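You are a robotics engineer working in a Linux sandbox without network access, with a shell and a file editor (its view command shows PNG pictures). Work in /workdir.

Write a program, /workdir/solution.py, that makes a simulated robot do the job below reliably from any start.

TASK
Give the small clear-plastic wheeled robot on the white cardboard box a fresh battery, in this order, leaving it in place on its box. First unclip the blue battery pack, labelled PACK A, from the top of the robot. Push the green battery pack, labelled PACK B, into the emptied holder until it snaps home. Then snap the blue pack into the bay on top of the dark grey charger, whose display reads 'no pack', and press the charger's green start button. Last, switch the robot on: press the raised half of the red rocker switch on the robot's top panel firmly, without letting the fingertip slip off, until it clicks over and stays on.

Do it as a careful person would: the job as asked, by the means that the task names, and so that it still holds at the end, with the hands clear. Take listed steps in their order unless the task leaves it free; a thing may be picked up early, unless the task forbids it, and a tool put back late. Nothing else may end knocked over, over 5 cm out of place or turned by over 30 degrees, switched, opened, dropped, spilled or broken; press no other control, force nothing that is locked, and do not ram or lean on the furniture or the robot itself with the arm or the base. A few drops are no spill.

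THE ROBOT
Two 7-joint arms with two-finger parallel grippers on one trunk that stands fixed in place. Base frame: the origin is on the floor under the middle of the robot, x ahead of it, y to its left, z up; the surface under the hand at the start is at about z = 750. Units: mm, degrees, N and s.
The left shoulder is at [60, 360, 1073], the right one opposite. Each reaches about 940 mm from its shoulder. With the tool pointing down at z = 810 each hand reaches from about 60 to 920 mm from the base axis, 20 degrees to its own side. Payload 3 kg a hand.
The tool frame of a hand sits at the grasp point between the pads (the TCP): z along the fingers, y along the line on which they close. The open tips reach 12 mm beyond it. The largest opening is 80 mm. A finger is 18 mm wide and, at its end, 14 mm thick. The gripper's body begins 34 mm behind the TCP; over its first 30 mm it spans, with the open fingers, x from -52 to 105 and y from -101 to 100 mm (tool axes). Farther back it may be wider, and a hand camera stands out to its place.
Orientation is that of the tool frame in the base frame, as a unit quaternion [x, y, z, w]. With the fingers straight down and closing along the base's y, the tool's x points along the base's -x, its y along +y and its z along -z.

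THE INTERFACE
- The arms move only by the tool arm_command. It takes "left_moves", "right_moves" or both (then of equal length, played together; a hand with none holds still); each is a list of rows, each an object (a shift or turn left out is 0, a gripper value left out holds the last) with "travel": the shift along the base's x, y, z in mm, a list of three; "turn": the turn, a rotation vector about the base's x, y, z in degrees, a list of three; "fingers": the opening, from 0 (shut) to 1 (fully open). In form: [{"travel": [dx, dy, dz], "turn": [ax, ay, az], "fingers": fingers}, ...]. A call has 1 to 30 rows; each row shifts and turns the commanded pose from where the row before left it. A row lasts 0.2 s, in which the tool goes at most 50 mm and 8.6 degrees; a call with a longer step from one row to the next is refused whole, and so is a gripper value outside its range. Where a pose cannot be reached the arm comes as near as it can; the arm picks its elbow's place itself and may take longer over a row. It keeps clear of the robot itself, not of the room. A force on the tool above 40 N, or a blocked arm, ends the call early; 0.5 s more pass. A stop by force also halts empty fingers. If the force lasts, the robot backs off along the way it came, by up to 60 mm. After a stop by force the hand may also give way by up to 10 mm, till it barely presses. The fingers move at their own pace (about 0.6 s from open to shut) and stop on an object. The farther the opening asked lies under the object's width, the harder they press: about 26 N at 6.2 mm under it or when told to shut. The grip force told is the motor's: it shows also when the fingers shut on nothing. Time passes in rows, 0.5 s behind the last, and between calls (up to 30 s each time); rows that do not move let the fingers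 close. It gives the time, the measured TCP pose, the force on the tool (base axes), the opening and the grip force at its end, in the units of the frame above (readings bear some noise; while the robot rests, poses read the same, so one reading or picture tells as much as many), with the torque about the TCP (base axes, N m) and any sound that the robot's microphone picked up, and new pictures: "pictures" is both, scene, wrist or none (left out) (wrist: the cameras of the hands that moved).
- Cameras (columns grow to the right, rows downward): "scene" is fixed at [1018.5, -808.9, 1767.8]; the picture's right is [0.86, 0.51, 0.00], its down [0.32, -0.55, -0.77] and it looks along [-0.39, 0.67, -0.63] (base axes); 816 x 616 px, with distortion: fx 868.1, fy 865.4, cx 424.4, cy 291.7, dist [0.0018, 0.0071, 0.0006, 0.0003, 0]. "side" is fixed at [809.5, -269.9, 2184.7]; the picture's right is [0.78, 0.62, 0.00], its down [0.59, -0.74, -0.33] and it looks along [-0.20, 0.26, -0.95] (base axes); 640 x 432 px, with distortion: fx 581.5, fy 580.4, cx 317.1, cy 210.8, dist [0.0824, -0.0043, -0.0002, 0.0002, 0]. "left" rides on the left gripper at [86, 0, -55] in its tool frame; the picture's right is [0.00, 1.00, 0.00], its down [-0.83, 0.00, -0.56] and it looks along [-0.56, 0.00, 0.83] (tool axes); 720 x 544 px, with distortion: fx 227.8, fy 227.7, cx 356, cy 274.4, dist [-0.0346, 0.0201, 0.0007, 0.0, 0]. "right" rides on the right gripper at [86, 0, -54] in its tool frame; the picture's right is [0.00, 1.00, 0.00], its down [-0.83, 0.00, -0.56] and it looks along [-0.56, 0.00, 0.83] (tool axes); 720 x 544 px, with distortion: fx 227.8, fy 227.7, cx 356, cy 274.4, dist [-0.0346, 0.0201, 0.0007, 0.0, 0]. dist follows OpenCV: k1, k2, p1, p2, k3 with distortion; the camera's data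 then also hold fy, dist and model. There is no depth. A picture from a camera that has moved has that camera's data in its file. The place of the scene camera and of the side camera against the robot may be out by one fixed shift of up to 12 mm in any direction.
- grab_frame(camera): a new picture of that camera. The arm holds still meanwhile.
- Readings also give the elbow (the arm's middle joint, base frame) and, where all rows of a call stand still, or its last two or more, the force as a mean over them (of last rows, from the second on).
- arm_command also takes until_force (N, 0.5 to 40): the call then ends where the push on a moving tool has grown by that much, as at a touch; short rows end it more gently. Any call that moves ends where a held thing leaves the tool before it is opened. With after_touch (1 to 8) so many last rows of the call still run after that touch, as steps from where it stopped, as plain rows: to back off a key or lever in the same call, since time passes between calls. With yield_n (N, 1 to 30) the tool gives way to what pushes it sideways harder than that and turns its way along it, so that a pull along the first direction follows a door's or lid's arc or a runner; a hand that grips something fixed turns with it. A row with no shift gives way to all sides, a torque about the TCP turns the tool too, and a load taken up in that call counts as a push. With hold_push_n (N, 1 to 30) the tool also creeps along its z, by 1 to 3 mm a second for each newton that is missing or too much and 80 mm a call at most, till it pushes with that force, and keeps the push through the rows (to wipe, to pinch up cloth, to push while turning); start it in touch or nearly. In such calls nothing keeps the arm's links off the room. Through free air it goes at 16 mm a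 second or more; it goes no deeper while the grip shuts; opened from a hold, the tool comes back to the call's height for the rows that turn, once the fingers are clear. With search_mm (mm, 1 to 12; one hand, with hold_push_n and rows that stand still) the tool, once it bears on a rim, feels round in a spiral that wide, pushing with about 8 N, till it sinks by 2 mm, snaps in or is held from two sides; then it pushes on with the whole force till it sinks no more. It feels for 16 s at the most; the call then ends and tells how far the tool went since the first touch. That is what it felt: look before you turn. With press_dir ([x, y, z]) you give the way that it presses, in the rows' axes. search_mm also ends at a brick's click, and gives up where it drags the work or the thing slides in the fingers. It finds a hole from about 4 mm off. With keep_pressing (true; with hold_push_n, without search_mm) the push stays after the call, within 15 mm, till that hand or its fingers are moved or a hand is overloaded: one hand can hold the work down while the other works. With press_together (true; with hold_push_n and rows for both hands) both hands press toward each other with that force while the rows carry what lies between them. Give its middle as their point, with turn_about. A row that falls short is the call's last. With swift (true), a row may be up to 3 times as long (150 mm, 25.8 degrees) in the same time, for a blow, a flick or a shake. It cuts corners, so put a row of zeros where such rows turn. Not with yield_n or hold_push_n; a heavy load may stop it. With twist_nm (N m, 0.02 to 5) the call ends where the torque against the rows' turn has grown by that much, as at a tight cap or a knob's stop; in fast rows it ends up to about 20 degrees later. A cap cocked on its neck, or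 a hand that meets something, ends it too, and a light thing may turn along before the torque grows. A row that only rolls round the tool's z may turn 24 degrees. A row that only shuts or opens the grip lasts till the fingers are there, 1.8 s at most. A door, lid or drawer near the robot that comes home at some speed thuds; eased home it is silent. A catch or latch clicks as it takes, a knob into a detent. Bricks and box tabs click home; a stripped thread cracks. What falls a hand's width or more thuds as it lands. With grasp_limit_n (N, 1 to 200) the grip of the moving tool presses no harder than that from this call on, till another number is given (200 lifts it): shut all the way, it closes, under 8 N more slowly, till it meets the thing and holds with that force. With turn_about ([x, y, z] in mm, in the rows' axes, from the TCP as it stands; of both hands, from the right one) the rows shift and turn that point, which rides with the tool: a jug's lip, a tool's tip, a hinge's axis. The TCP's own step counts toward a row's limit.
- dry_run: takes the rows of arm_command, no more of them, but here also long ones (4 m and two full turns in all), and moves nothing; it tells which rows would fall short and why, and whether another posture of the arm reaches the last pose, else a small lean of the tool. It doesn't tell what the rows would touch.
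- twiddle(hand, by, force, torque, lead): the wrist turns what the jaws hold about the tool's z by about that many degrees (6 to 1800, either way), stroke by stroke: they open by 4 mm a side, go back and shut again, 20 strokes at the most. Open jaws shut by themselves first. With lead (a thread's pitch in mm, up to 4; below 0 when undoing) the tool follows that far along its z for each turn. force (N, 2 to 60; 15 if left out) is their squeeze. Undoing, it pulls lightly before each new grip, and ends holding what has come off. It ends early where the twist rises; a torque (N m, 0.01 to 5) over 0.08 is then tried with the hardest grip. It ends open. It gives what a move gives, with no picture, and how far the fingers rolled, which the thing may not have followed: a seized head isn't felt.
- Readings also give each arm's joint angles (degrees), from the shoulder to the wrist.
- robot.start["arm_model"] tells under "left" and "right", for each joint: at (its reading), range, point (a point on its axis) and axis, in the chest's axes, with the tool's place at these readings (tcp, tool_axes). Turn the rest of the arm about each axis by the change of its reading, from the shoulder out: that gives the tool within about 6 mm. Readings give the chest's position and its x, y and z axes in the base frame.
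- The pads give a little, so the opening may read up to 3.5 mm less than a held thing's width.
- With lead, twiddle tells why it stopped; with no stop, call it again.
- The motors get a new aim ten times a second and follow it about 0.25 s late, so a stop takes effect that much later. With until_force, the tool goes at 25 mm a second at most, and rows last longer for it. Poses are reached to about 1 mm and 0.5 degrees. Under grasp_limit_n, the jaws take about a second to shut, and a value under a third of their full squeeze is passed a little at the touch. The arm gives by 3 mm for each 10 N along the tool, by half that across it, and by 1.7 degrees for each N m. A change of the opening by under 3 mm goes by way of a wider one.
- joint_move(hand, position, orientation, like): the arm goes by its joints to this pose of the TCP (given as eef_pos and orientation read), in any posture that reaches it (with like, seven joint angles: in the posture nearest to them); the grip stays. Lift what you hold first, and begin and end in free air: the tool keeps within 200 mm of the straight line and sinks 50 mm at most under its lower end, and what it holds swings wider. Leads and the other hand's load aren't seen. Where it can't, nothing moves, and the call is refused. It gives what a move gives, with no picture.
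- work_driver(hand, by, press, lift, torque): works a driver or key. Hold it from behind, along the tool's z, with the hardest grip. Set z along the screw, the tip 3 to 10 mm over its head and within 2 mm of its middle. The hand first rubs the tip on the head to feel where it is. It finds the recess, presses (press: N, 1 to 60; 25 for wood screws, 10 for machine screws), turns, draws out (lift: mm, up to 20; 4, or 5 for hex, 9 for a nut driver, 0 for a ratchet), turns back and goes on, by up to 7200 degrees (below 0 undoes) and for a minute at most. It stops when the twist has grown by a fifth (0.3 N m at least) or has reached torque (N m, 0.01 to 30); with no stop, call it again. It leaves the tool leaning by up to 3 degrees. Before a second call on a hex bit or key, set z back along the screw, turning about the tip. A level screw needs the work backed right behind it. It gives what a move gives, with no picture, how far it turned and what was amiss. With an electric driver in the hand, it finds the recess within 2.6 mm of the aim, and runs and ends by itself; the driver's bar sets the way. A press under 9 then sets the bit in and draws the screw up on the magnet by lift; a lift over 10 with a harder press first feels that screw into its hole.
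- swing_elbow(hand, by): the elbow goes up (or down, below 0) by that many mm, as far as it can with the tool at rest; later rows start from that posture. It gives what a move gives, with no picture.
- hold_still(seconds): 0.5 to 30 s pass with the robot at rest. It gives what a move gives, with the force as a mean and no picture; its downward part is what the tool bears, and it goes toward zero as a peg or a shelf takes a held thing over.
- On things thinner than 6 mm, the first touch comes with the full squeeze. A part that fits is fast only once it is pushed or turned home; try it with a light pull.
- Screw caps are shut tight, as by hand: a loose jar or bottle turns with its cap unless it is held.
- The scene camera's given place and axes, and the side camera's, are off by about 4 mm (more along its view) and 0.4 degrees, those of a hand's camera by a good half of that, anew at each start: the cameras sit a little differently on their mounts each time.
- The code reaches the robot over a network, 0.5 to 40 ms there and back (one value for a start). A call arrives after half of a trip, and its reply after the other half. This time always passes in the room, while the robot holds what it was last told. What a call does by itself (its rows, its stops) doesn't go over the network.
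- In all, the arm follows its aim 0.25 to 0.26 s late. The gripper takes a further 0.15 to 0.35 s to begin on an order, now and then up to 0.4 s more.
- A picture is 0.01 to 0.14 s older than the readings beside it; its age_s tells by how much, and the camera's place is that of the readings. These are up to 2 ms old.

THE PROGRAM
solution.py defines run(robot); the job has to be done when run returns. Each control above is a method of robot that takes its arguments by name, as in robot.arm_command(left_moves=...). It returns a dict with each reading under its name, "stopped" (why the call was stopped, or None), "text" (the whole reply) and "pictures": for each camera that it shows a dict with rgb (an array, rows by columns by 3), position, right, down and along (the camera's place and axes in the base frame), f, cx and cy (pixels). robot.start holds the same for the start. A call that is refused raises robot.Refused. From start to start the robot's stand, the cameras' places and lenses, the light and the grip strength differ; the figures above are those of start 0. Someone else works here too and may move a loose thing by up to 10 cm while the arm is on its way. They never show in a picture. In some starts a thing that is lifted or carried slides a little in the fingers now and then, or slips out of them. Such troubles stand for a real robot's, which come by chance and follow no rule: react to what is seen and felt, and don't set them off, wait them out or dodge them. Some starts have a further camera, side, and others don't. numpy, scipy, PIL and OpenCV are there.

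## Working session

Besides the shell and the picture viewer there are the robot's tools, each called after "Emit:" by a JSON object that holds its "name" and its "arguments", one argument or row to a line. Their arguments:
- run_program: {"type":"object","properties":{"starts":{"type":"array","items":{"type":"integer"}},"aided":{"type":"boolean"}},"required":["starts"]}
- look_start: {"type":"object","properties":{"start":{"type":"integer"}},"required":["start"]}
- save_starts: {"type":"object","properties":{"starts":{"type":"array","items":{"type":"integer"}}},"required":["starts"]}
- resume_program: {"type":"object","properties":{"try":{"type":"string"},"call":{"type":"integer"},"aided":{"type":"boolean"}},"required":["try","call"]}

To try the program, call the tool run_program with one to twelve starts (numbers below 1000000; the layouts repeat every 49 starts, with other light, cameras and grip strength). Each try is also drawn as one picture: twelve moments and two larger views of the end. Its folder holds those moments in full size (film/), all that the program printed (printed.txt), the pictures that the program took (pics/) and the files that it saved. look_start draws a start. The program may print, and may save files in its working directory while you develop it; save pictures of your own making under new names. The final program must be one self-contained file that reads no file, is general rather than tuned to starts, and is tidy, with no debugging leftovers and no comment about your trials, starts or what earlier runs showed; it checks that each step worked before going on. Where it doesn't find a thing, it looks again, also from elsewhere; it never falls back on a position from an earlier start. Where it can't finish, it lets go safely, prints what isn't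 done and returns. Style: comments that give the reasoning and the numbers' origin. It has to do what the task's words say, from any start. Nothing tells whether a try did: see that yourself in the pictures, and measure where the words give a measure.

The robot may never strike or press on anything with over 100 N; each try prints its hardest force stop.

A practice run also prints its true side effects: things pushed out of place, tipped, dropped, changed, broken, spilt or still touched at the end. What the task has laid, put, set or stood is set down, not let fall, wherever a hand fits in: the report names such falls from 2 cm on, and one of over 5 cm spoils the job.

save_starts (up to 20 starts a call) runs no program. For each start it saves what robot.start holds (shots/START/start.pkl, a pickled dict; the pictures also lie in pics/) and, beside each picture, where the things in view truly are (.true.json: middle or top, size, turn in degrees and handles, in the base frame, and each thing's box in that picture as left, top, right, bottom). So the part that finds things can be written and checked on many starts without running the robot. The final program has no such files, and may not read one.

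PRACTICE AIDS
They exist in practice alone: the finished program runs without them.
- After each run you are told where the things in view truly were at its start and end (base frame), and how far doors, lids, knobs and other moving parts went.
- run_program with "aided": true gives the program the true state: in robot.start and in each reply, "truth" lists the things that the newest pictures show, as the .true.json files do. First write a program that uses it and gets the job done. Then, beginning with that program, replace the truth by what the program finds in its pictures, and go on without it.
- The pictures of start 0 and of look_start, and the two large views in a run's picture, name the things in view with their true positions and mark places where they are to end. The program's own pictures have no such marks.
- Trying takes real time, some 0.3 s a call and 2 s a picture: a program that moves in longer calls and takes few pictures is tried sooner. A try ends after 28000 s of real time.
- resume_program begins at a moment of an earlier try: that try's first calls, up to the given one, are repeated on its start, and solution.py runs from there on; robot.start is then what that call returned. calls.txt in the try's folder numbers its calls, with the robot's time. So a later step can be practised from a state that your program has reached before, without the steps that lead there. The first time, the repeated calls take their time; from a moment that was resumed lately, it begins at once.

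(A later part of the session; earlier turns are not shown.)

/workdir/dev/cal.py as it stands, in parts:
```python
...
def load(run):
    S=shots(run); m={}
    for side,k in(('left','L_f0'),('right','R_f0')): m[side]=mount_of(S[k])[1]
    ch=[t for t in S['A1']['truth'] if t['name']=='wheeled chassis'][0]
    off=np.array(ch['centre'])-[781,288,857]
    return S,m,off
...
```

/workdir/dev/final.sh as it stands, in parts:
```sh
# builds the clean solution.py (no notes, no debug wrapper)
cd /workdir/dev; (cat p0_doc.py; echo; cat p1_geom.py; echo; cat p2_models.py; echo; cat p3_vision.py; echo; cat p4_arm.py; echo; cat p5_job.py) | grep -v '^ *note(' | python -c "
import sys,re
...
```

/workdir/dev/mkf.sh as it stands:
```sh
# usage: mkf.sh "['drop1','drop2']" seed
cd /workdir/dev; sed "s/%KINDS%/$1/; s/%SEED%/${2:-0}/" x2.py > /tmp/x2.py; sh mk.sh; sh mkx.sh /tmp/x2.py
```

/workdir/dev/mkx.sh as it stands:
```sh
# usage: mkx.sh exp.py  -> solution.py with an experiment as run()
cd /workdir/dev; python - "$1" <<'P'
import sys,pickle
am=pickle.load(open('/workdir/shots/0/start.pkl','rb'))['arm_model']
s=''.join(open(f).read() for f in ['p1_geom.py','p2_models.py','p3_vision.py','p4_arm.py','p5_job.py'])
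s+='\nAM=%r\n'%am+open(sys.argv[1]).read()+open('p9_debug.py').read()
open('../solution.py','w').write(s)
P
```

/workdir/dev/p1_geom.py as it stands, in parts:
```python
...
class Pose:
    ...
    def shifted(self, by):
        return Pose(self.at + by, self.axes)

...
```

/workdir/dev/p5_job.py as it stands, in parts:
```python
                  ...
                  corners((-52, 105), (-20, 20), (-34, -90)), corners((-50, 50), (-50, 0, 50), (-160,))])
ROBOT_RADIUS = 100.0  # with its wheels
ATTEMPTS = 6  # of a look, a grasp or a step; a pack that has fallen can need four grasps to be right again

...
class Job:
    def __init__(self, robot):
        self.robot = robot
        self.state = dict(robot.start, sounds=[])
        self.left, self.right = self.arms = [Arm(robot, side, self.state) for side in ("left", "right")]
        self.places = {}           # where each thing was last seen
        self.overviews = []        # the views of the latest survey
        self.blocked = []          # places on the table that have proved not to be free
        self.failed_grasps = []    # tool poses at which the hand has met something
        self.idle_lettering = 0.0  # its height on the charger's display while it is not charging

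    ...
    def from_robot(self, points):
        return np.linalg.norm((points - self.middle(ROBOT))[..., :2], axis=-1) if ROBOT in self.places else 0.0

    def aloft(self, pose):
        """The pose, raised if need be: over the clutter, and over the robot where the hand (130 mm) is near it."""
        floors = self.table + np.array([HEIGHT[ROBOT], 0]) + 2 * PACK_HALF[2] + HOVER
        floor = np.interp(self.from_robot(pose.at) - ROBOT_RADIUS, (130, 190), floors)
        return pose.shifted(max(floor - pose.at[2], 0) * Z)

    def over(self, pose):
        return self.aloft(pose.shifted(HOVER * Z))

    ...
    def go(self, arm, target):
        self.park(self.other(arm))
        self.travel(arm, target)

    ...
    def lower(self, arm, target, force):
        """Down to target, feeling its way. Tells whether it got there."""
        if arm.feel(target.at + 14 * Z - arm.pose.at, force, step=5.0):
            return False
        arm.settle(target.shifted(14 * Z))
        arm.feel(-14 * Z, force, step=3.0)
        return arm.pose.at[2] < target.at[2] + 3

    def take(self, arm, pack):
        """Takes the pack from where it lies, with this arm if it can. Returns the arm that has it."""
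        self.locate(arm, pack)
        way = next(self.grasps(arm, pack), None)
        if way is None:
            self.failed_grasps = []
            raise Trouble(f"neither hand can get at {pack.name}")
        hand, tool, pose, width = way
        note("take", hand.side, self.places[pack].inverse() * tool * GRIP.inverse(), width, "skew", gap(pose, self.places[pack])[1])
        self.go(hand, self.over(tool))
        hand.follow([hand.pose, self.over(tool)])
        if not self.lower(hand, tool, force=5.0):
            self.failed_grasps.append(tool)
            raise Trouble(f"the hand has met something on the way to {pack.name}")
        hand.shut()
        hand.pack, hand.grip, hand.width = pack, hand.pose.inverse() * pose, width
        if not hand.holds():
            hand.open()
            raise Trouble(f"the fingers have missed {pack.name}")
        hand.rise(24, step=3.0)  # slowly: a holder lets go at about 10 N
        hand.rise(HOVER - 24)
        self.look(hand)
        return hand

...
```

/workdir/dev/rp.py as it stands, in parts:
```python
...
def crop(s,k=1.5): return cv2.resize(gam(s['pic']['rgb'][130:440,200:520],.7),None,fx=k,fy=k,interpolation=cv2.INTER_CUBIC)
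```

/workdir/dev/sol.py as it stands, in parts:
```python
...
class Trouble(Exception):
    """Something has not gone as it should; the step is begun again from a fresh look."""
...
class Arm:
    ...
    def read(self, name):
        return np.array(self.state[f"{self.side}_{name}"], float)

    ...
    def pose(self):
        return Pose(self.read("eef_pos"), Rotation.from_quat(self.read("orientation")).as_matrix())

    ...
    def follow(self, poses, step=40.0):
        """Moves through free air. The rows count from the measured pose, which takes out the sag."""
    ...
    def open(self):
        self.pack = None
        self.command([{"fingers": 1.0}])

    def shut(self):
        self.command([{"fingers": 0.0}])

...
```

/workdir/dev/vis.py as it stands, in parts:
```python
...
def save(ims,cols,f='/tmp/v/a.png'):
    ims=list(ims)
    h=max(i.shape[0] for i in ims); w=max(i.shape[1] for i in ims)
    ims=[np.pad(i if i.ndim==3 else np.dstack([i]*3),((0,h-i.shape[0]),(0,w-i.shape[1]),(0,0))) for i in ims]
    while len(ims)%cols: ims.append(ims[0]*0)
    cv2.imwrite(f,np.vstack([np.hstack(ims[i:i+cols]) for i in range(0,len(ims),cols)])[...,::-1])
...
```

Emit:
{"name": "resume_program", "arguments": {
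  "try": "036_start16",
  "call": 185
}}

```text
start 16: the program ran to its end; ended at 263 s after 6 calls; force stops 1, the hardest at 40 N; side effects: none; picture: runs/038_start16/film.png
truly, at the start (base frame, mm): wheeled chassis middle [881.0, 238.0, 857.0], turned -90.0 degrees; pack charger middle [662.0, -250.0, 774.0], turned -90.0 degrees; charger start button middle [633.0, -289.0, 785.0], slid to -0.0 (shut 0.0, open 2.0); chassis power switch middle [858.0, 266.0, 924.0], turned to -12.0 degrees (shut -12.0, open 12.0)
truly, at the end (base frame, mm): wheeled chassis middle [882.0, 237.0, 857.0], turned -90.0 degrees; pack charger middle [662.0, -250.0, 774.0], turned -90.0 degrees; charger start button middle [633.0, -289.0, 785.0], slid to -0.0 (shut 0.0, open 2.0); chassis power switch middle [860.0, 266.0, 924.0], turned to -12.0 degrees (shut -12.0, open 12.0); pack charger plug middle [790.0, -410.0, 835.0], turned -90.0 degrees; wood offcut middle [731.0, -153.0, 751.0], turned -90.0 degrees; pack charger cord middle [728.0, -455.0, 756.0]; motor lead middle [591.0, -343.0, 751.0], turned -65.0 degrees; hex key middle [730.0, -70.0, 752.0], turned -85.0 degrees; board on its block middle [610.0, -440.0, 757.0], turned -90.0 degrees; wood offcut middle [753.0, 10.0, 751.0], turned -50.0 degrees; red spare wheel middle [640.0, 40.0, 758.0], turned -90.0 degrees; battery pack middle [794.0, 78.0, 763.0], turned 13.0 degrees; blue spare wheel middle [610.0, 365.0, 758.0], turned -90.0 degrees; white spare wheel middle [635.0, 440.0, 758.0], turned -90.0 degrees; orange ball middle [625.0, 230.0, 785.0], turned -90.0 degrees
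truly, parts that move: charger start button slides from 0 (shut) to 2 (open) mm: -0 at the start, -0 to -0 on the way, -0 at the end; chassis power switch turns from -12 (shut) to 12 (open) degrees: -12 at the start, -12 to -12 on the way, -12 at the end; second spoked wheel turns from 0 (shut) to 360 (open) degrees: -0 at the start, -0 to -0 on the way, -0 at the end
every row is in reach
every row is in reach
stopped in row 5 (right hand): the force on the tool passed its limit at 40 N (the readings are from after the stop); the commanded pose is now the measured one
time: 262.9
left_eef_pos: [451.0, 413.5, 1120.0]
left_orientation: [0.975, 0.0, 0.224, 0.002]
left_ft_force: [0.5, -0.1, -0.1]
left_moment: [-0.01, 0.01, 0.04]
left_grip_width: 80.0
left_grip_force: 0.1
left_joint angles: [-12.2, -43.2, 3.3, 158.6, 10.4, 39.4, -195.8]
left_elbow: [-91.4, 320.1, 1359.2]
right_eef_pos: [763.9, -283.2, 847.9]
right_orientation: [0.941, -0.308, -0.116, -0.083]
right_ft_force: [0.8, 0.1, -0.6]
right_moment: [-0.02, -0.04, 0.01]
right_grip_width: 79.9
right_grip_force: 0.0
right_joint angles: [-10.1, 50.5, 18.3, 76.8, -0.4, 63.4, -140.6]
right_elbow: [353.1, -384.0, 1216.5]
right joints allow a turn about the tool's z of: [280.0, -80.0]
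chest position: [0.1, -0.1, 1073.0]
chest axes: [[1.0, -0.0001, -0.0002], [0.0001, 1.0, 0.0001], [0.0002, -0.0001, 1.0]]
stops so far: 1, the hardest at 40 N
stopped in row 5 (right hand): the force on the tool passed its limit at 40 N (the readings are from after the stop); the commanded pose is now the measured one
```

```bash
cd /workdir/runs/038_start16; ls; python -c "
from PIL import Image
ims=[Image.open(f'my_{c}.png') for c in ('scene','side','right')]
W=sum(i.width for i in ims);H=max(i.height for i in ims)
o=Image.new('RGB',(W,H));x=0
for i in ims: o.paste(i,(x,0));x+=i.width
o.save('/tmp/v/a.png')"
```

```text
calls.txt
film
film.png
log.txt
meta.pkl
my_right.png
my_scene.png
my_side.png
pics
printed.txt
solution.py
```

View /tmp/v/a.png

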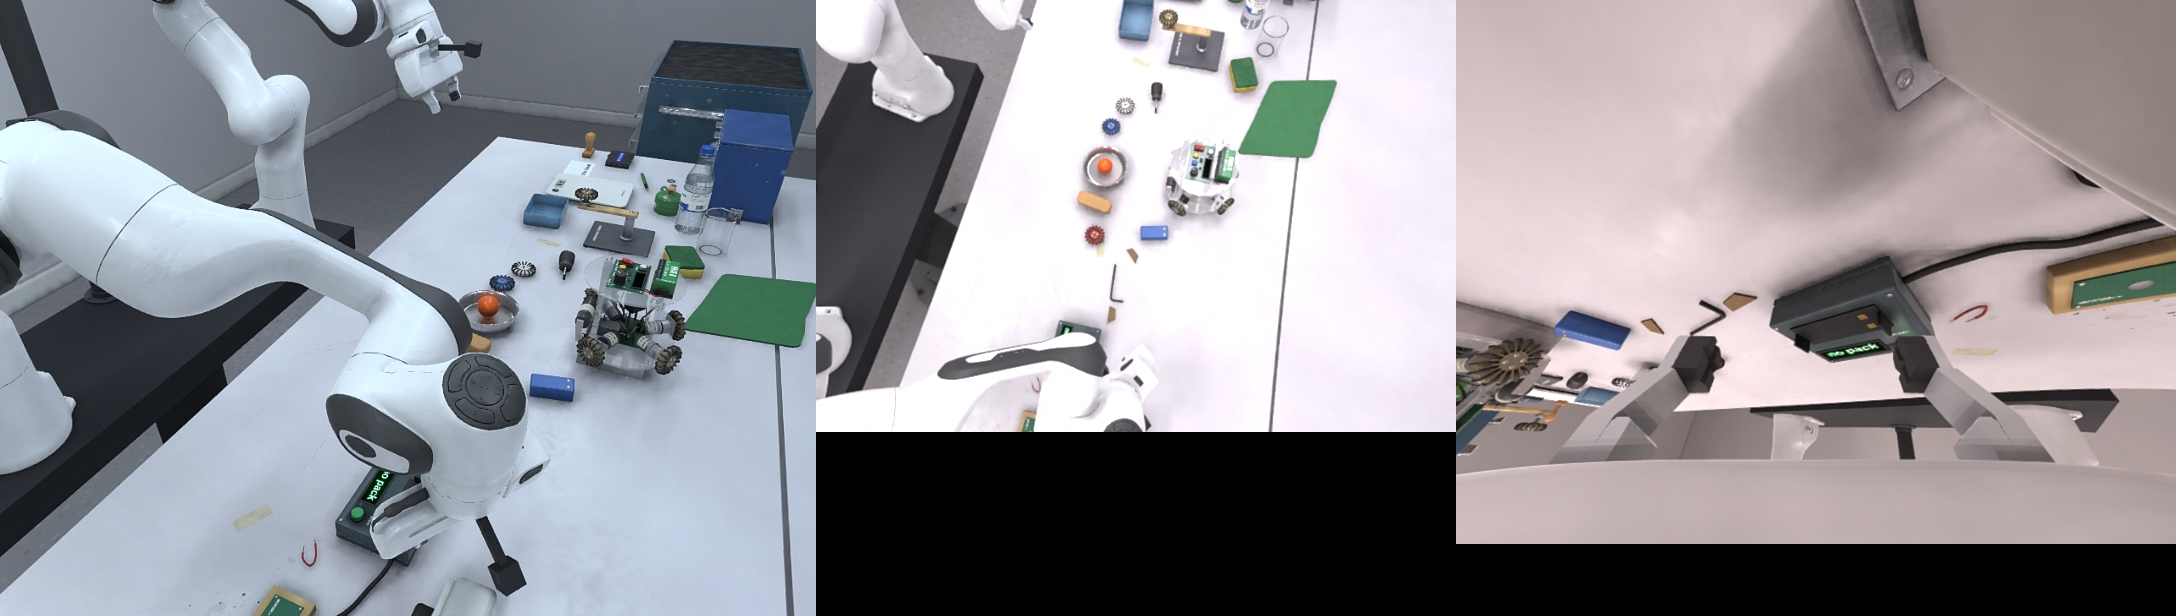

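```bash
cd /workdir; python - <<'E'
import json,glob
seen={}
for f in glob.glob('shots/0/pics/*.true.json')+glob.glob('shots/3/pics/*.true.json'):
    d=json.load(open(f))
    items=d if isinstance(d,list) else d.get('things',d)
    for t in items:
        seen[(f.split('/')[1],t.get('name'))]=t
for k,t in sorted(seen.items()):
    if k[0]=='0': print(k[1],{a:b for a,b in t.items() if a in('middle','top','size')})
E
cut -c1-150 runs/036_start14/log.txt | grep -v "'pic'" | head -120
```

```text
battery pack {'size': [72.0, 34.0, 26.0]}
charger start button {}
chassis power switch {}
dribbler roller {}
kick button {}
kicker plate {}
orange ball {'size': [43.0, 43.0, 43.0]}
pack charger {'size': [120.0, 105.0, 48.0]}
roller button {}
spare battery pack {'size': [72.0, 34.0, 26.0]}
speed dial {}
spoked wheel {}
wheeled chassis {'size': [185.0, 174.0, 141.0]}
wooden gear {}
zero button {}
FAULT drop3
survey the robot 1.00 [874.3, 282.6, 917.0] r[0.0, 0.0, 0.0]
survey the charger 0.98 [637.9, -200.3, 787.0] r[0.0, 0.0, 0.1]
survey pack B 0.81 [576.9, -64.8, 763.0] r[0.0, 0.0, 23.9]
approach the robot 0.99 [874.2, 281.9, 917.1] r[0.0, 0.0, 0.0]
approach pack A 0.81 [874.5, 282.0, 930.1] r[0.0, 0.0, 0.1]
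take left [-0.0, 0.0, 0.0] r[0.0, 0.0, -0.0] 72.00 skew 0.00
  #17 t45.7 ['heard: pop']
held 0.95 [-1.0, -0.1, 1.0] r[-0.2, -0.1, -0.4]
spot [788.0, -19.2, 763.4] r[-0.4, 0.1, -0.0] 26.00
held 0.93 [-0.8, -0.1, 0.7] r[-0.4, -0.5, -0.3]
approach pack B 0.99 [575.1, -65.0, 763.0] r[0.0, 0.0, 24.1]
take left [0.0, -0.0, 0.0] r[-0.0, 0.0, 0.0] 72.00 skew 0.00
held 0.95 [-0.3, 0.1, 0.4] r[0.3, -0.2, 0.6]
held 0.92 [-0.5, 0.1, 0.8] r[0.5, -0.7, 0.7]
approach the robot 1.00 [874.2, 282.3, 916.9] r[0.0, 0.0, 0.1]
held 0.88 [-0.2, 0.2, 0.5] r[0.6, -0.2, 0.8]
close 0.95 [874.5, 282.1, 916.9] r[0.0, 0.0, 0.0] [0.3, -0.2, 0.0] r[0.0, 0.0, -0.1]
centre [-1.8  0.3  6. ]
centre [-0.3 -1.5  7.9]
centre [ 0.4 -0.5  5.6]
  #70 t111.9 ['heard: snap']
in2 ['snap'] [0.8, -0.8, 0.1] r[0.5, -0.1, -0.2]
seated ['snap'] [0.9, -0.7, -0.0] r[0.0, 0.0, -0.1] 0.80
seated ['snap'] [1.0, -1.1, -0.3] r[0.0, 0.0, -0.0] 0.80
approach pack A 0.98 [789.9, -17.9, 763.4] r[-0.4, 0.1, 0.1]
take right [0.0, -0.0, -0.0] r[0.0, -0.0, -0.0] 72.00 skew 0.00
held 0.95 [-0.8, -0.1, 0.4] r[-0.0, 0.4, 0.1]
dropped at [567.8, -180.2, 880.5] r[175.5, 0.7, 40.1]
Trouble: pack A is not between the fingers.
approach pack A 0.33 [629.7, -248.7, 765.3] r[65.3, 67.0, -73.4]
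survey pack A 0.77 [395.5, -132.5, 762.9] r[-177.8, 28.3, 0.0]
approach pack A 0.96 [406.0, -128.6, 766.9] r[15.3, 89.1, -15.3]
take left [0.3, 0.0, -8.3] r[-108.3, -0.0, 143.8] 72.00 skew 0.00
held 0.90 [-18.4, -0.8, -7.3] r[-0.5, 1.3, -179.4]
spot [564.0, -35.1, 764.5] r[-0.6, 4.3, -0.0] -22.00
held 0.97 [-17.9, -0.9, -7.8] r[0.2, 1.1, 178.7]
approach pack A 1.00 [563.7, -34.1, 762.9] r[-3.5, 180.0, 0.0]
take right [-8.3, -0.0, 4.3] r[0.0, 164.0, 0.0] 72.00 skew 0.00
held 0.78 [-23.2, 0.1, 19.1] r[-0.3, 145.5, 0.8]
spot [564.0, -35.1, 769.3] r[0.3, -101.5, -0.3] -18.00
held 1.00 [-23.9, -0.3, 19.4] r[-0.3, 145.4, 0.7]
approach pack A 0.91 [581.5, -33.7, 766.9] r[-0.2, 90.0, 0.2]
approach pack A 0.61 [574.5, -27.3, 747.5] r[-44.3, 1.7, -174.3]
survey pack A 0.37 [582.7, -5.6, 766.9] r[0.2, 90.0, -0.2]
survey pack A 0.82 [584.7, -51.5, 785.9] r[68.2, 71.0, 71.0]
approach pack A 0.97 [581.7, -33.5, 766.9] r[127.2, 0.2, -127.2]
approach pack A 0.96 [581.5, -33.4, 766.9] r[127.2, 0.2, -127.2]
take right [0.3, -0.0, -8.3] r[108.3, 0.0, -143.8] 72.00 skew 0.00
held 0.78 [-18.2, -0.0, -4.2] r[35.9, -0.3, 176.4]
spot [796.0, 24.9, 769.9] r[-0.2, 31.0, -0.1] -18.00
held 0.86 [-18.7, -0.2, -3.7] r[-35.3, 1.1, -175.7]
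approach pack A 0.89 [799.8, 23.8, 762.9] r[0.0, 0.0, 179.6]
approach pack A 0.88 [799.9, 23.8, 762.9] r[0.0, 0.0, 179.6]
take right [-4.0, -0.0, -6.0] r[0.0, 0.0, 180.0] 72.00 skew 0.00
held 0.89 [5.3, 0.2, -4.2] r[77.5, 1.1, -162.1]
spot [476.0, 36.9, 763.6] r[-0.7, 0.9, -0.0] 26.00
held 0.89 [5.0, 0.1, -4.0] r[77.6, -0.2, -162.3]
approach pack A 1.00 [474.8, 37.4, 763.6] r[-0.7, 0.9, 0.5]
take right [0.0, -0.0, 0.0] r[0.0, 0.0, 0.0] 72.00 skew 0.00
held 0.95 [-0.6, 0.1, -0.5] r[1.0, 1.1, 0.3]
held 0.96 [-0.6, 0.1, -0.5] r[1.1, 0.9, 0.2]
approach the charger 0.97 [636.7, -199.9, 787.2] r[0.0, 0.0, -0.1]
held 0.97 [-0.4, 0.1, -0.6] r[1.0, 1.4, 0.5]
close 0.88 [636.4, -199.8, 787.2] r[0.0, 0.0, -0.0] [-0.3, 0.1, 0.0] r[0.0, 0.0, 0.1]
centre [1.3 0.  3. ]
centre [ 1.3 -0.8  2.7]
centre [-0.  -0.6  2.9]
  #409 t465.3 ['heard: snap']
in2 ['snap'] [0.4, -0.7, 0.5] r[0.2, -0.3, 0.2]
seated ['snap'] [0.8, -0.5, 0.8] r[0.0, 0.0, 0.3] 0.82
seated ['snap'] [0.6, -0.5, 0.6] r[0.0, 0.0, 0.4] 0.84
approach the charger 0.90 [636.0, -200.4, 787.0] r[0.0, 0.0, -0.2]
lettering 16.00
  #433 t497.4 ['heard: click']
approach the charger 0.91 [636.0, -200.2, 787.3] r[0.0, 0.0, -0.1]
lettering 13.25
approach the robot 0.99 [875.3, 281.0, 917.2] r[0.0, 0.0, -0.3]
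  #447 t523.5 ['heard: click']
approach the robot 0.96 [875.5, 281.2, 917.4] r[0.0, 0.0, -0.4]
lettering 7.25
Done: pack B is in the robot, pack A is charging and the robot is on.
```

```bash
cd /workdir/dev; python - <<'E'
s=open('p5_job.py').read()
old='''        floor = np.interp(self.from_robot(pose.at) - ROBOT_RADIUS, (130, 190), floors)
        return pose.shifted(max(floor - pose.at[2], 0) * Z)
'''
new='''        floor = np.interp(self.from_robot(pose.at) - ROBOT_RADIUS, (130, 190), floors)
        # The camera stands far out, and hangs low where the hand leans back.
        return pose.shifted(max(floor - pose.at[2], self.table + TALL_CLUTTER - pose(CAMERA_EDGE)[2], 0) * Z)
'''
assert old in s; s=s.replace(old,new)
old='''ROBOT_RADIUS = 100.0  # with its wheels
'''
new='''CAMERA_EDGE = (105, 0, -34)
TALL_CLUTTER = 160.0  # a little over the socket box that the charger is plugged into
ROBOT_RADIUS = 100.0  # with its wheels
'''
assert old in s; s=s.replace(old,new)
old='''        self.go(hand, self.over(tool))
        hand.follow([hand.pose, self.over(tool)])
        if not self.lower(hand, tool, force=5.0):
            self.failed_grasps.append(tool)
            raise Trouble(f"the hand has met something on the way to {pack.name}")
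        hand.shut()
'''
new='''        self.failed_grasps.append(tool)  # until the hand has got there
        self.go(hand, self.over(tool))
        hand.follow([hand.pose, self.over(tool)])
        if not self.lower(hand, tool, force=5.0):
            raise Trouble(f"the hand has met something on the way to {pack.name}")
        self.failed_grasps.pop()
        hand.shut()
'''
assert old in s; s=s.replace(old,new)
s=s.replace("# tool poses at which the hand has met something","# tool poses that the hand could not get to")
open('p5_job.py','w').write(s)
E
cat p1_geom.py; sh mkf.sh "['drop1','drop3','drop1','drop3','move180','slide2']" 2
```

```text
import itertools
import re

import cv2
import numpy as np
from scipy.spatial.transform import Rotation

X, Y, Z = np.eye(3)
TABLE_Z = 750.0  # "about" in the task; it only seeds the searches, the close looks measure heights


# ------------------------------------------------------------------------------------ geometry

def turn(axis, degrees):
    return Rotation.from_rotvec(np.asarray(axis, float) * degrees, degrees=True).as_matrix()


def turn_between(start, end):
    """The rotation vector (degrees, base axes) that takes one set of axes to the other."""
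    return Rotation.from_matrix(end @ start.T).as_rotvec(degrees=True)


def unit(vectors):
    return vectors / (np.linalg.norm(vectors, axis=-1, keepdims=True) + 1e-9)


def corners(*spans):
    return np.array(list(itertools.product(*spans)), float)


class Pose:
    """A frame: its origin and its axes (as columns). Calling it maps points out of the frame."""

    def __init__(self, at=(0, 0, 0), axes=np.eye(3)):
        self.at = np.array(at, float)
        self.axes = np.array(axes, float)

    def __call__(self, points):
        return np.asarray(points, float) @ self.axes.T + self.at

    def __mul__(self, other):
        return Pose(self(other.at), self.axes @ other.axes)

    def inverse(self):
        return Pose(-self.at @ self.axes, self.axes.T)

    def shifted(self, by):
        return Pose(self.at + by, self.axes)

    @property
    def heading(self):
        """How far the frame's y axis is turned about the vertical, in degrees."""
        return np.degrees(np.arctan2(-self.axes[0, 1], self.axes[1, 1]))

    @property
    def tilt(self):
        """The angle between the frame's z axis and the vertical, in degrees."""
        return np.degrees(np.arccos(np.clip(self.axes[2, 2], -1, 1)))
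```

Emit:
{"name": "run_program", "arguments": {
  "starts": [16,17,18,19,20,21],
  "aided": true
}}

```text
start 16: the program ran to its end; ended at 127 s after 125 calls; force stops 0; side effects: none; picture: runs/039_start16/film.png
truly, at the start (base frame, mm): wheeled chassis middle [881.0, 238.0, 857.0], turned -90.0 degrees; pack charger middle [662.0, -250.0, 774.0], turned -90.0 degrees; charger start button middle [633.0, -289.0, 785.0], slid to -0.0 (shut 0.0, open 2.0); chassis power switch middle [858.0, 266.0, 924.0], turned to -12.0 degrees (shut -12.0, open 12.0)
truly, at the end (base frame, mm): wheeled chassis middle [881.0, 238.0, 857.0], turned -90.0 degrees; pack charger middle [662.0, -250.0, 774.0], turned -90.0 degrees; charger start button middle [633.0, -289.0, 785.0], slid to -0.0 (shut 0.0, open 2.0); chassis power switch middle [858.0, 266.0, 924.0], turned to -12.0 degrees (shut -12.0, open 12.0); blue spare wheel middle [610.0, 365.0, 758.0], turned -90.0 degrees; white spare wheel middle [635.0, 440.0, 758.0], turned -90.0 degrees; orange ball middle [625.0, 230.0, 785.0], turned -90.0 degrees; parts dish middle [625.0, 230.0, 767.0], turned -90.0 degrees; board on its block middle [610.0, -440.0, 757.0], turned -90.0 degrees; motor lead middle [591.0, -343.0, 751.0], turned -65.0 degrees; battery pack middle [476.0, 131.0, 763.0], turned 91.0 degrees; stubby screwdriver middle [720.0, 480.0, 766.0], turned -80.0 degrees; soldering iron middle [701.0, -580.0, 791.0], turned 0.0 degrees; pack charger plug middle [790.0, -410.0, 835.0], turned -90.0 degrees; wheel brush middle [620.0, 125.0, 767.0], turned -10.0 degrees; wooden gear middle [808.0, 281.0, 837.0], turned to 0.0 degrees (shut 0.0, open 360.0)
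truly, parts that move: charger start button slides from 0 (shut) to 2 (open) mm: -0 at the start, -0 to -0 on the way, -0 at the end; chassis power switch turns from -12 (shut) to 12 (open) degrees: -12 at the start, -12 to -12 on the way, -12 at the end; speed dial turns from 0 (shut) to 270 (open) degrees: 0 at the start, 0 to 0.2 on the way, 0.2 at the end; kick button slides from 0 (shut) to 2 (open) mm: -0 at the start, -0 to -0 on the way, -0 at the end; roller button slides from 0 (shut) to 2 (open) mm: -0 at the start, -0 to -0 on the way, -0 at the end; zero button slides from 0 (shut) to 2 (open) mm: -0 at the start, -0 to -0 on the way, -0 at the end; wooden gear turns from 0 (shut) to 360 (open) degrees: 0 at the start, 0 to 0 on the way, 0 at the end; dribbler roller turns from 0 (shut) to 360 (open) degrees: -0 at the start, -0 to -0 on the way, -0 at the end
FAULT drop1
Trouble: pack A is not between the fingers.
Trouble: the left hand has fallen short.
Trouble: the left hand has fallen short.
Trouble: the left hand has fallen short.
Trouble: the left hand has fallen short.
Trouble: the left hand has fallen short.
Trouble: the left hand has fallen short.
Trouble: the left hand has fallen short.
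Trouble: the left hand has fallen short.
Trouble: the left hand has fallen short.
Trouble: the left hand has fallen short.
Trouble: the left hand has fallen short.
Trouble: the left hand has fallen short.
Trouble: the left hand has fallen short.
Trouble: the left hand has fallen short.
Trouble: the left hand has fallen short.
Trouble: the left hand has fallen short.
Trouble: the left hand has fallen short.
Trouble: the left hand has fallen short.
Not done: snapping pack B into the robot; snapping pack A into the charger; starting the charger; switching the robot on; taking the hands clear.

start 17: the program ran to its end; ended at 135 s after 174 calls; force stops 0; side effects: none; picture: runs/039_start17/film.png
truly, at the start (base frame, mm): wheeled chassis middle [881.0, 288.0, 857.0], turned -90.0 degrees; pack charger middle [663.0, -200.0, 774.0], turned -90.0 degrees; charger start button middle [633.0, -239.0, 785.0], slid to -0.0 (shut 0.0, open 2.0); chassis power switch middle [858.0, 316.0, 924.0], turned to -12.0 degrees (shut -12.0, open 12.0); roller button middle [854.0, 296.0, 922.0], slid to -0.0 (shut 0.0, open 2.0); orange ball middle [625.0, 280.0, 785.0], turned -90.0 degrees; kick button middle [854.0, 276.0, 922.0], slid to -0.0 (shut 0.0, open 2.0); speed dial middle [857.0, 250.0, 928.0], turned to 0.0 degrees (shut 0.0, open 270.0); spare battery pack middle [625.0, -65.0, 763.0], turned -66.0 degrees; zero button middle [886.0, 312.0, 922.0], slid to -0.0 (shut 0.0, open 2.0); blue spare wheel middle [610.0, 415.0, 758.0], turned -90.0 degrees; parts dish middle [625.0, 280.0, 767.0], turned -90.0 degrees
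truly, at the end (base frame, mm): wheeled chassis middle [881.0, 288.0, 857.0], turned -90.0 degrees; pack charger middle [663.0, -200.0, 774.0], turned -90.0 degrees; charger start button middle [633.0, -239.0, 785.0], slid to -0.0 (shut 0.0, open 2.0); chassis power switch middle [858.0, 316.0, 924.0], turned to -12.0 degrees (shut -12.0, open 12.0); blue spare wheel middle [610.0, 415.0, 758.0], turned -90.0 degrees; board on its block middle [610.0, -390.0, 757.0], turned -90.0 degrees; orange ball middle [625.0, 280.0, 785.0], turned -90.0 degrees; white spare wheel middle [635.0, 490.0, 758.0], turned -90.0 degrees; motor lead middle [591.0, -293.0, 751.0], turned -65.0 degrees; soldering iron middle [702.0, -530.0, 791.0], turned 0.0 degrees; parts dish middle [625.0, 280.0, 767.0], turned -90.0 degrees; pack charger plug middle [790.0, -360.0, 835.0], turned -90.0 degrees; soldering switch middle [630.0, -698.0, 829.0], turned to -12.0 degrees (shut -12.0, open 12.0)
truly, parts that move: charger start button slides from 0 (shut) to 2 (open) mm: -0 at the start, -0 to -0 on the way, -0 at the end; chassis power switch turns from -12 (shut) to 12 (open) degrees: -12 at the start, -12 to -12 on the way, -12 at the end; roller button slides from 0 (shut) to 2 (open) mm: -0 at the start, -0 to -0 on the way, -0 at the end; kick button slides from 0 (shut) to 2 (open) mm: -0 at the start, -0 to -0 on the way, -0 at the end; speed dial turns from 0 (shut) to 270 (open) degrees: 0 at the start, 0 to 0 on the way, 0 at the end; zero button slides from 0 (shut) to 2 (open) mm: -0 at the start, -0 to -0 on the way, -0 at the end; soldering switch turns from -12 (shut) to 12 (open) degrees: -12 at the start, -12 to -12 on the way, -12 at the end; dribbler roller turns from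 0 (shut) to 360 (open) degrees: -0 at the start, -0 to -0 on the way, -0 at the end
FAULT drop1
Trouble: pack A is not between the fingers.
Trouble: neither hand can get at pack A.
Trouble: neither hand can get at pack A.
Trouble: neither hand can get at pack A.
Trouble: neither hand can get at pack A.
Trouble: neither hand can get at pack A.
Trouble: neither hand can get at pack A.
Trouble: neither hand can get at pack A.
Not done: snapping pack A into the charger; starting the charger; switching the robot on; taking the hands clear.

start 18: the program ran to its end; ended at 236 s after 164 calls; force stops 0; side effects: none; picture: runs/039_start18/film.png
truly, at the start (base frame, mm): wheeled chassis middle [831.0, 338.0, 857.0], turned -90.0 degrees; pack charger middle [613.0, -150.0, 774.0], turned -90.0 degrees; charger start button middle [583.0, -189.0, 785.0], slid to -0.0 (shut 0.0, open 2.0); chassis power switch middle [808.0, 366.0, 924.0], turned to -12.0 degrees (shut -12.0, open 12.0); roller button middle [804.0, 346.0, 922.0], slid to -0.0 (shut 0.0, open 2.0); kick button middle [804.0, 326.0, 922.0], slid to -0.0 (shut 0.0, open 2.0); speed dial middle [807.0, 300.0, 928.0], turned to 0.0 degrees (shut 0.0, open 270.0); zero button middle [836.0, 362.0, 922.0], slid to -0.0 (shut 0.0, open 2.0); wooden gear middle [758.0, 381.0, 837.0], turned to 0.0 degrees (shut 0.0, open 360.0); orange ball middle [575.0, 330.0, 785.0], turned -90.0 degrees; battery pack middle [874.0, 332.0, 930.0], turned -90.0 degrees; spare battery pack middle [575.0, -15.0, 763.0], turned -66.0 degrees; dribbler roller middle [760.0, 330.0, 828.0], turned to -0.0 degrees (shut 0.0, open 360.0)
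truly, at the end (base frame, mm): wheeled chassis middle [832.0, 337.0, 857.0], turned -90.0 degrees; pack charger middle [612.0, -150.0, 774.0], turned -90.0 degrees; charger start button middle [583.0, -189.0, 785.0], slid to -0.0 (shut 0.0, open 2.0); chassis power switch middle [809.0, 366.0, 924.0], turned to 12.0 degrees (shut -12.0, open 12.0); orange ball middle [575.0, 330.0, 785.0], turned -90.0 degrees; soldering iron middle [652.0, -480.0, 791.0], turned 0.0 degrees; blue spare wheel middle [560.0, 465.0, 758.0], turned -90.0 degrees; board on its block middle [560.0, -340.0, 757.0], turned -90.0 degrees; parts dish middle [575.0, 330.0, 767.0], turned -90.0 degrees; soldering switch middle [580.0, -648.0, 829.0], turned to -12.0 degrees (shut -12.0, open 12.0); white spare wheel middle [585.0, 540.0, 758.0], turned -90.0 degrees; roller button middle [805.0, 346.0, 922.0], slid to -0.0 (shut 0.0, open 2.0); wheel brush middle [570.0, 225.0, 767.0], turned -10.0 degrees; pack charger plug middle [740.0, -310.0, 835.0], turned -90.0 degrees; motor lead middle [541.0, -243.0, 751.0], turned -65.0 degrees; kick button middle [805.0, 326.0, 922.0], slid to -0.0 (shut 0.0, open 2.0)
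truly, parts that move: charger start button slides from 0 (shut) to 2 (open) mm: -0 at the start, -0 to 2 on the way, -0 at the end; chassis power switch turns from -12 (shut) to 12 (open) degrees: -12 at the start, -12 to 12 on the way, 12 at the end; roller button slides from 0 (shut) to 2 (open) mm: -0 at the start, -0 to -0 on the way, -0 at the end; kick button slides from 0 (shut) to 2 (open) mm: -0 at the start, -0 to -0 on the way, -0 at the end; speed dial turns from 0 (shut) to 270 (open) degrees: 0 at the start, 0 to 0 on the way, 0 at the end; zero button slides from 0 (shut) to 2 (open) mm: -0 at the start, -0 to -0 on the way, -0 at the end; wooden gear turns from 0 (shut) to 360 (open) degrees: 0 at the start, 0 to 0 on the way, 0 at the end; dribbler roller turns from 0 (shut) to 360 (open) degrees: -0 at the start, -0 to -0 on the way, -0 at the end
FAULT drop3
Trouble: pack A is not between the fingers.
Done: pack B is in the robot, pack A is charging and the robot is on.

start 19: the program ran to its end; ended at 262 s after 235 calls; force stops 0; side effects: none; picture: runs/039_start19/film.png
truly, at the start (base frame, mm): wheeled chassis middle [831.0, 288.0, 857.0], turned -90.0 degrees; pack charger middle [612.0, -200.0, 774.0], turned -90.0 degrees; charger start button middle [583.0, -239.0, 785.0], slid to -0.0 (shut 0.0, open 2.0); chassis power switch middle [808.0, 316.0, 924.0], turned to -12.0 degrees (shut -12.0, open 12.0); spare battery pack middle [575.0, -65.0, 763.0], turned -66.0 degrees; speed dial middle [807.0, 250.0, 928.0], turned to 0.0 degrees (shut 0.0, open 270.0); kick button middle [804.0, 276.0, 922.0], slid to -0.0 (shut 0.0, open 2.0); roller button middle [804.0, 296.0, 922.0], slid to -0.0 (shut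 0.0, open 2.0)
truly, at the end (base frame, mm): wheeled chassis middle [832.0, 287.0, 857.0], turned -90.0 degrees; pack charger middle [612.0, -200.0, 774.0], turned -90.0 degrees; charger start button middle [582.0, -239.0, 785.0], slid to -0.0 (shut 0.0, open 2.0); chassis power switch middle [809.0, 316.0, 924.0], turned to 12.0 degrees (shut -12.0, open 12.0); blue spare wheel middle [560.0, 415.0, 758.0], turned -90.0 degrees; board on its block middle [560.0, -390.0, 757.0], turned -90.0 degrees; orange ball middle [575.0, 280.0, 785.0], turned -90.0 degrees; soldering iron middle [651.0, -530.0, 791.0], turned 0.0 degrees; white spare wheel middle [585.0, 490.0, 758.0], turned -90.0 degrees; motor lead middle [541.0, -293.0, 751.0], turned -65.0 degrees; parts dish middle [575.0, 280.0, 767.0], turned -90.0 degrees; pack charger plug middle [740.0, -360.0, 835.0], turned -90.0 degrees; roller button middle [805.0, 296.0, 922.0], slid to -0.0 (shut 0.0, open 2.0); wooden gear middle [759.0, 331.0, 837.0], turned to 0.0 degrees (shut 0.0, open 360.0); battery pack middle [636.0, -200.0, 800.0], turned -90.0 degrees; soldering switch middle [580.0, -698.0, 829.0], turned to -12.0 degrees (shut -12.0, open 12.0)
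truly, parts that move: charger start button slides from 0 (shut) to 2 (open) mm: -0 at the start, -0 to 2 on the way, -0 at the end; chassis power switch turns from -12 (shut) to 12 (open) degrees: -12 at the start, -12 to 12 on the way, 12 at the end; speed dial turns from 0 (shut) to 270 (open) degrees: 0 at the start, 0 to 0 on the way, 0 at the end; kick button slides from 0 (shut) to 2 (open) mm: -0 at the start, -0 to -0 on the way, -0 at the end; roller button slides from 0 (shut) to 2 (open) mm: -0 at the start, -0 to -0 on the way, -0 at the end; soldering switch turns from -12 (shut) to 12 (open) degrees: -12 at the start, -12 to -12 on the way, -12 at the end; zero button slides from 0 (shut) to 2 (open) mm: -0 at the start, -0 to -0 on the way, -0 at the end; dribbler roller turns from 0 (shut) to 360 (open) degrees: -0 at the start, -0 to -0 on the way, -0 at the end
FAULT drop1
Trouble: pack A is not between the fingers.
Done: pack B is in the robot, pack A is charging and the robot is on.

start 20: the program ran to its end; ended at 290 s after 227 calls; force stops 0; side effects: none; picture: runs/039_start20/film.png
truly, at the start (base frame, mm): wheeled chassis middle [781.0, 288.0, 857.0], turned -90.0 degrees; pack charger middle [562.0, -200.0, 774.0], turned -90.0 degrees; charger start button middle [533.0, -239.0, 785.0], slid to -0.0 (shut 0.0, open 2.0); chassis power switch middle [758.0, 316.0, 924.0], turned to -12.0 degrees (shut -12.0, open 12.0); roller button middle [754.0, 296.0, 922.0], slid to -0.0 (shut 0.0, open 2.0); kick button middle [754.0, 276.0, 922.0], slid to -0.0 (shut 0.0, open 2.0); speed dial middle [757.0, 250.0, 928.0], turned to 0.0 degrees (shut 0.0, open 270.0); zero button middle [786.0, 312.0, 922.0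], slid to -0.0 (shut 0.0, open 2.0); battery pack middle [824.0, 282.0, 930.0], turned -90.0 degrees; wooden gear middle [708.0, 331.0, 837.0], turned to 0.0 degrees (shut 0.0, open 360.0); orange ball middle [525.0, 280.0, 785.0], turned -90.0 degrees; dribbler roller middle [710.0, 279.0, 828.0], turned to -0.0 degrees (shut 0.0, open 360.0)
truly, at the end (base frame, mm): wheeled chassis middle [782.0, 288.0, 857.0], turned -90.0 degrees; pack charger middle [562.0, -200.0, 774.0], turned -90.0 degrees; charger start button middle [532.0, -239.0, 785.0], slid to -0.0 (shut 0.0, open 2.0); chassis power switch middle [759.0, 316.0, 924.0], turned to 12.0 degrees (shut -12.0, open 12.0); blue spare wheel middle [510.0, 415.0, 758.0], turned -90.0 degrees; orange ball middle [525.0, 280.0, 785.0], turned -90.0 degrees; board on its block middle [510.0, -390.0, 757.0], turned -90.0 degrees; soldering iron middle [601.0, -530.0, 791.0], turned 0.0 degrees; pack charger plug middle [690.0, -360.0, 835.0], turned -90.0 degrees; white spare wheel middle [535.0, 490.0, 758.0], turned -90.0 degrees; roller button middle [755.0, 296.0, 922.0], slid to -0.0 (shut 0.0, open 2.0); kick button middle [755.0, 276.0, 922.0], slid to -0.0 (shut 0.0, open 2.0); parts dish middle [525.0, 280.0, 767.0], turned -90.0 degrees; motor lead middle [491.0, -293.0, 751.0], turned -65.0 degrees; wooden gear middle [708.0, 331.0, 837.0], turned to 0.0 degrees (shut 0.0, open 360.0); speed dial middle [758.0, 250.0, 928.0], turned to 0.0 degrees (shut 0.0, open 270.0)
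truly, parts that move: charger start button slides from 0 (shut) to 2 (open) mm: -0 at the start, -0 to 2 on the way, -0 at the end; chassis power switch turns from -12 (shut) to 12 (open) degrees: -12 at the start, -12 to 12 on the way, 12 at the end; roller button slides from 0 (shut) to 2 (open) mm: -0 at the start, -0 to -0 on the way, -0 at the end; kick button slides from 0 (shut) to 2 (open) mm: -0 at the start, -0 to -0 on the way, -0 at the end; speed dial turns from 0 (shut) to 270 (open) degrees: 0 at the start, 0 to 0 on the way, 0 at the end; zero button slides from 0 (shut) to 2 (open) mm: -0 at the start, -0 to -0 on the way, -0 at the end; wooden gear turns from 0 (shut) to 360 (open) degrees: 0 at the start, 0 to 0 on the way, 0 at the end; dribbler roller turns from 0 (shut) to 360 (open) degrees: -0 at the start, -0 to -0 on the way, -0 at the end
FAULT drop3
Trouble: pack A is not between the fingers.
Done: pack B is in the robot, pack A is charging and the robot is on.

start 21: the program ran to its end; ended at 265 s after 179 calls; force stops 0; side effects: none; picture: runs/039_start21/film.png
truly, at the start (base frame, mm): wheeled chassis middle [881.0, 238.0, 857.0], turned -90.0 degrees; pack charger middle [662.0, -250.0, 774.0], turned -90.0 degrees; charger start button middle [633.0, -289.0, 785.0], slid to -0.0 (shut 0.0, open 2.0); chassis power switch middle [858.0, 266.0, 924.0], turned to -12.0 degrees (shut -12.0, open 12.0); orange ball middle [625.0, 230.0, 785.0], turned -90.0 degrees
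truly, at the end (base frame, mm): wheeled chassis middle [884.0, 237.0, 857.0], turned -90.0 degrees; pack charger middle [662.0, -250.0, 774.0], turned -90.0 degrees; charger start button middle [633.0, -289.0, 785.0], slid to -0.0 (shut 0.0, open 2.0); chassis power switch middle [860.0, 266.0, 924.0], turned to 12.0 degrees (shut -12.0, open 12.0); board on its block middle [610.0, -440.0, 757.0], turned -90.0 degrees; blue spare wheel middle [610.0, 365.0, 758.0], turned -90.0 degrees; motor lead middle [591.0, -343.0, 751.0], turned -65.0 degrees; white spare wheel middle [635.0, 440.0, 758.0], turned -90.0 degrees; orange ball middle [625.0, 230.0, 785.0], turned -90.0 degrees; battery pack middle [687.0, -250.0, 800.0], turned -90.0 degrees; soldering iron middle [701.0, -580.0, 791.0], turned 0.0 degrees; pack charger plug middle [790.0, -410.0, 835.0], turned -90.0 degrees; parts dish middle [625.0, 230.0, 767.0], turned -90.0 degrees
truly, parts that move: charger start button slides from 0 (shut) to 2 (open) mm: -0 at the start, -0 to 2 on the way, -0 at the end; chassis power switch turns from -12 (shut) to 12 (open) degrees: -12 at the start, -12 to 12 on the way, 12 at the end; speed dial turns from 0 (shut) to 270 (open) degrees: 0 at the start, 0 to 0 on the way, 0 at the end; kick button slides from 0 (shut) to 2 (open) mm: -0 at the start, -0 to -0 on the way, -0 at the end; roller button slides from 0 (shut) to 2 (open) mm: -0 at the start, -0 to -0 on the way, -0 at the end; zero button slides from 0 (shut) to 2 (open) mm: -0 at the start, -0 to -0 on the way, -0 at the end; wooden gear turns from 0 (shut) to 360 (open) degrees: 0 at the start, 0 to 0 on the way, 0 at the end; dribbler roller turns from 0 (shut) to 360 (open) degrees: -0 at the start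, -0 to -0 on the way, -0 at the end
FAULT move180
Done: pack B is in the robot, pack A is charging and the robot is on.
```

```bash
cd /workdir; for n in 16 17; do cut -c1-150 runs/039_start$n/log.txt | grep -v "'pic'" | uniq | head -40; echo; done; python -c "
from PIL import Image
ims=[Image.open(f'runs/039_start{n}/film.png').crop((0,600,1280,1000)) for n in (16,17)]
o=Image.new('RGB',(1280,800))
for k,i in enumerate(ims): o.paste(i,(0,400*k))
o.save('/tmp/v/a.png')"; sed -n 55,80p runs/039_start16/calls.txt
```

```text
FAULT drop1
survey the robot 0.97 [925.7, 233.4, 917.0] r[0.0, 0.0, 0.1]
survey the charger 0.95 [689.0, -248.5, 787.0] r[0.0, 0.0, 0.2]
survey pack B 0.81 [628.3, -114.1, 763.0] r[0.0, 0.0, 23.9]
approach the robot 0.99 [924.6, 231.9, 916.8] r[0.0, 0.0, -0.1]
approach pack A 0.79 [924.7, 232.1, 929.8] r[0.0, 0.0, -0.1]
take left [-0.0, -0.0, 0.0] r[-0.0, 0.0, -0.0] 72.00 skew 0.00
  #19 t42.2 ['heard: pop']
held 0.91 [-0.1, -0.1, -0.3] r[-0.1, 1.1, -0.4]
spot [532.0, -8.3, 763.2] r[-0.2, -1.1, 0.0] 26.00
  #28 t46.0 ['heard: thud']
dropped at [807.7, 163.6, 1003.2] r[175.2, 0.0, 40.7]
Trouble: pack A is not between the fingers.
approach pack A 0.34 [878.0, 218.5, 928.0] r[-2.7, 11.2, -178.1]
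survey pack A 0.98 [543.9, 35.6, 766.8] r[-109.3, 31.1, 109.3]
approach pack A 0.96 [542.5, 35.7, 766.8] r[-109.3, 31.2, 109.3]
take left [0.3, 0.0, -8.3] r[-108.3, 0.0, 143.8] 72.00 skew 0.00
held 0.74 [-19.0, 0.1, -4.3] r[35.7, 0.4, 176.4]
spot [472.0, 131.7, 770.3] r[0.3, 34.9, 0.1] -14.00
held 0.87 [-18.4, 0.8, -4.8] r[-34.9, -0.5, -176.5]
Trouble: the left hand has fallen short.
Not done: snapping pack B into the robot; snapping pack A into the charger; starting the charger; switching the robot on; taking the hands clear.

FAULT drop1
survey the robot 0.99 [923.0, 281.8, 917.0] r[0.0, 0.0, -0.3]
survey the charger 0.99 [685.3, -199.4, 787.0] r[0.0, 0.0, 0.3]
survey pack B 0.81 [624.9, -64.3, 763.0] r[0.0, 0.0, 23.7]
approach the robot 0.99 [924.0, 282.1, 917.0] r[0.0, 0.0, -0.2]
approach pack A 0.82 [924.3, 282.2, 930.0] r[0.0, 0.0, -0.0]
take left [0.0, 0.0, -0.0] r[0.0, -0.0, 0.0] 72.00 skew 0.00
  #19 t42.2 ['heard: pop']
held 0.94 [0.7, -0.1, -0.4] r[0.2, 0.2, 0.4]
spot [808.0, -14.7, 763.2] r[0.4, -0.2, -0.0] 26.00
  #26 t46.6 ['heard: thud']
dropped at [856.9, 120.8, 1003.9] r[175.2, 0.7, 40.8]
Trouble: pack A is not between the fingers.
approach pack A 0.98 [863.5, 130.7, 763.0] r[0.0, 0.0, 0.1]
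approach pack A 0.96 [863.5, 130.6, 763.0] r[0.0, 0.0, -0.4]
Trouble: neither hand can get at pack A.
approach pack A 0.96 [863.5, 130.5, 763.0] r[0.0, 0.0, -0.0]
approach pack B 0.99 [624.9, -65.0, 763.0] r[0.0, 0.0, 23.9]
take left [-0.0, 0.0, 0.0] r[-0.0, 0.0, -0.0] 72.00 skew 0.00
held 0.94 [-0.5, 0.1, -0.5] r[0.4, -0.1, 0.4]
held 0.95 [-0.6, 0.0, -0.3] r[0.1, -0.6, 0.4]
approach the robot 0.93 [924.3, 282.1, 916.8] r[0.0, 0.0, -0.1]
held 0.90 [-0.2, 0.1, -0.6] r[0.2, -0.3, 0.2]
close 0.96 [924.1, 282.2, 916.8] r[0.0, 0.0, 0.1] [-0.3, 0.1, 0.0] r[0.0, 0.0, 0.2]
centre [0.3 0.  6. ]
  #74 t95.5 ['heard: snap']
in2 ['snap'] [0.7, -0.4, 0.3] r[0.1, -0.5, 0.1]
seated ['snap'] [0.8, -0.1, 0.7] r[0.0, 0.0, 0.0] 0.82
seated ['snap'] [0.7, -0.2, -0.2] r[0.0, 0.0, -0.1] 0.81
approach pack A 0.97 [863.4, 130.6, 762.8] r[0.0, 0.0, -0.0]
Trouble: neither hand can get at pack A.
approach pack A 0.97 [863.5, 130.6, 762.8] r[0.0, 0.0, -0.1]
Trouble: neither hand can get at pack A.
approach pack A 0.95 [863.6, 130.6, 762.8] r[0.0, 0.0, -0.2]
Trouble: neither hand can get at pack A.
approach pack A 0.96 [863.6, 130.6, 762.8] r[0.0, 0.0, -0.3]
Trouble: neither hand can get at pack A.
approach pack A 0.99 [863.6, 130.7, 762.8] r[0.0, 0.0, -0.2]
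Trouble: neither hand can get at pack A.
approach pack A 0.99 [863.5, 130.7, 762.8] r[0.0, 0.0, -0.1]

55 87.5 s dry_run
56 87.5 s dry_run
57 87.5 s dry_run
58 87.5 s dry_run
59 87.6 s dry_run
60 87.6 s dry_run
61 87.6 s dry_run
62 87.6 s dry_run
63 87.7 s dry_run
64 87.7 s dry_run
65 87.7 s dry_run
66 87.7 s dry_run
67 87.7 s dry_run
68 87.8 s dry_run
69 87.8 s dry_run
70 87.8 s dry_run
71 87.8 s dry_run
72 87.9 s dry_run
73 87.9 s dry_run
74 87.9 s dry_run
75 87.9 s dry_run
76 87.9 s dry_run
77 88.0 s dry_run
78 88.0 s dry_run
79 88.0 s dry_run
80 88.0 s dry_run
```

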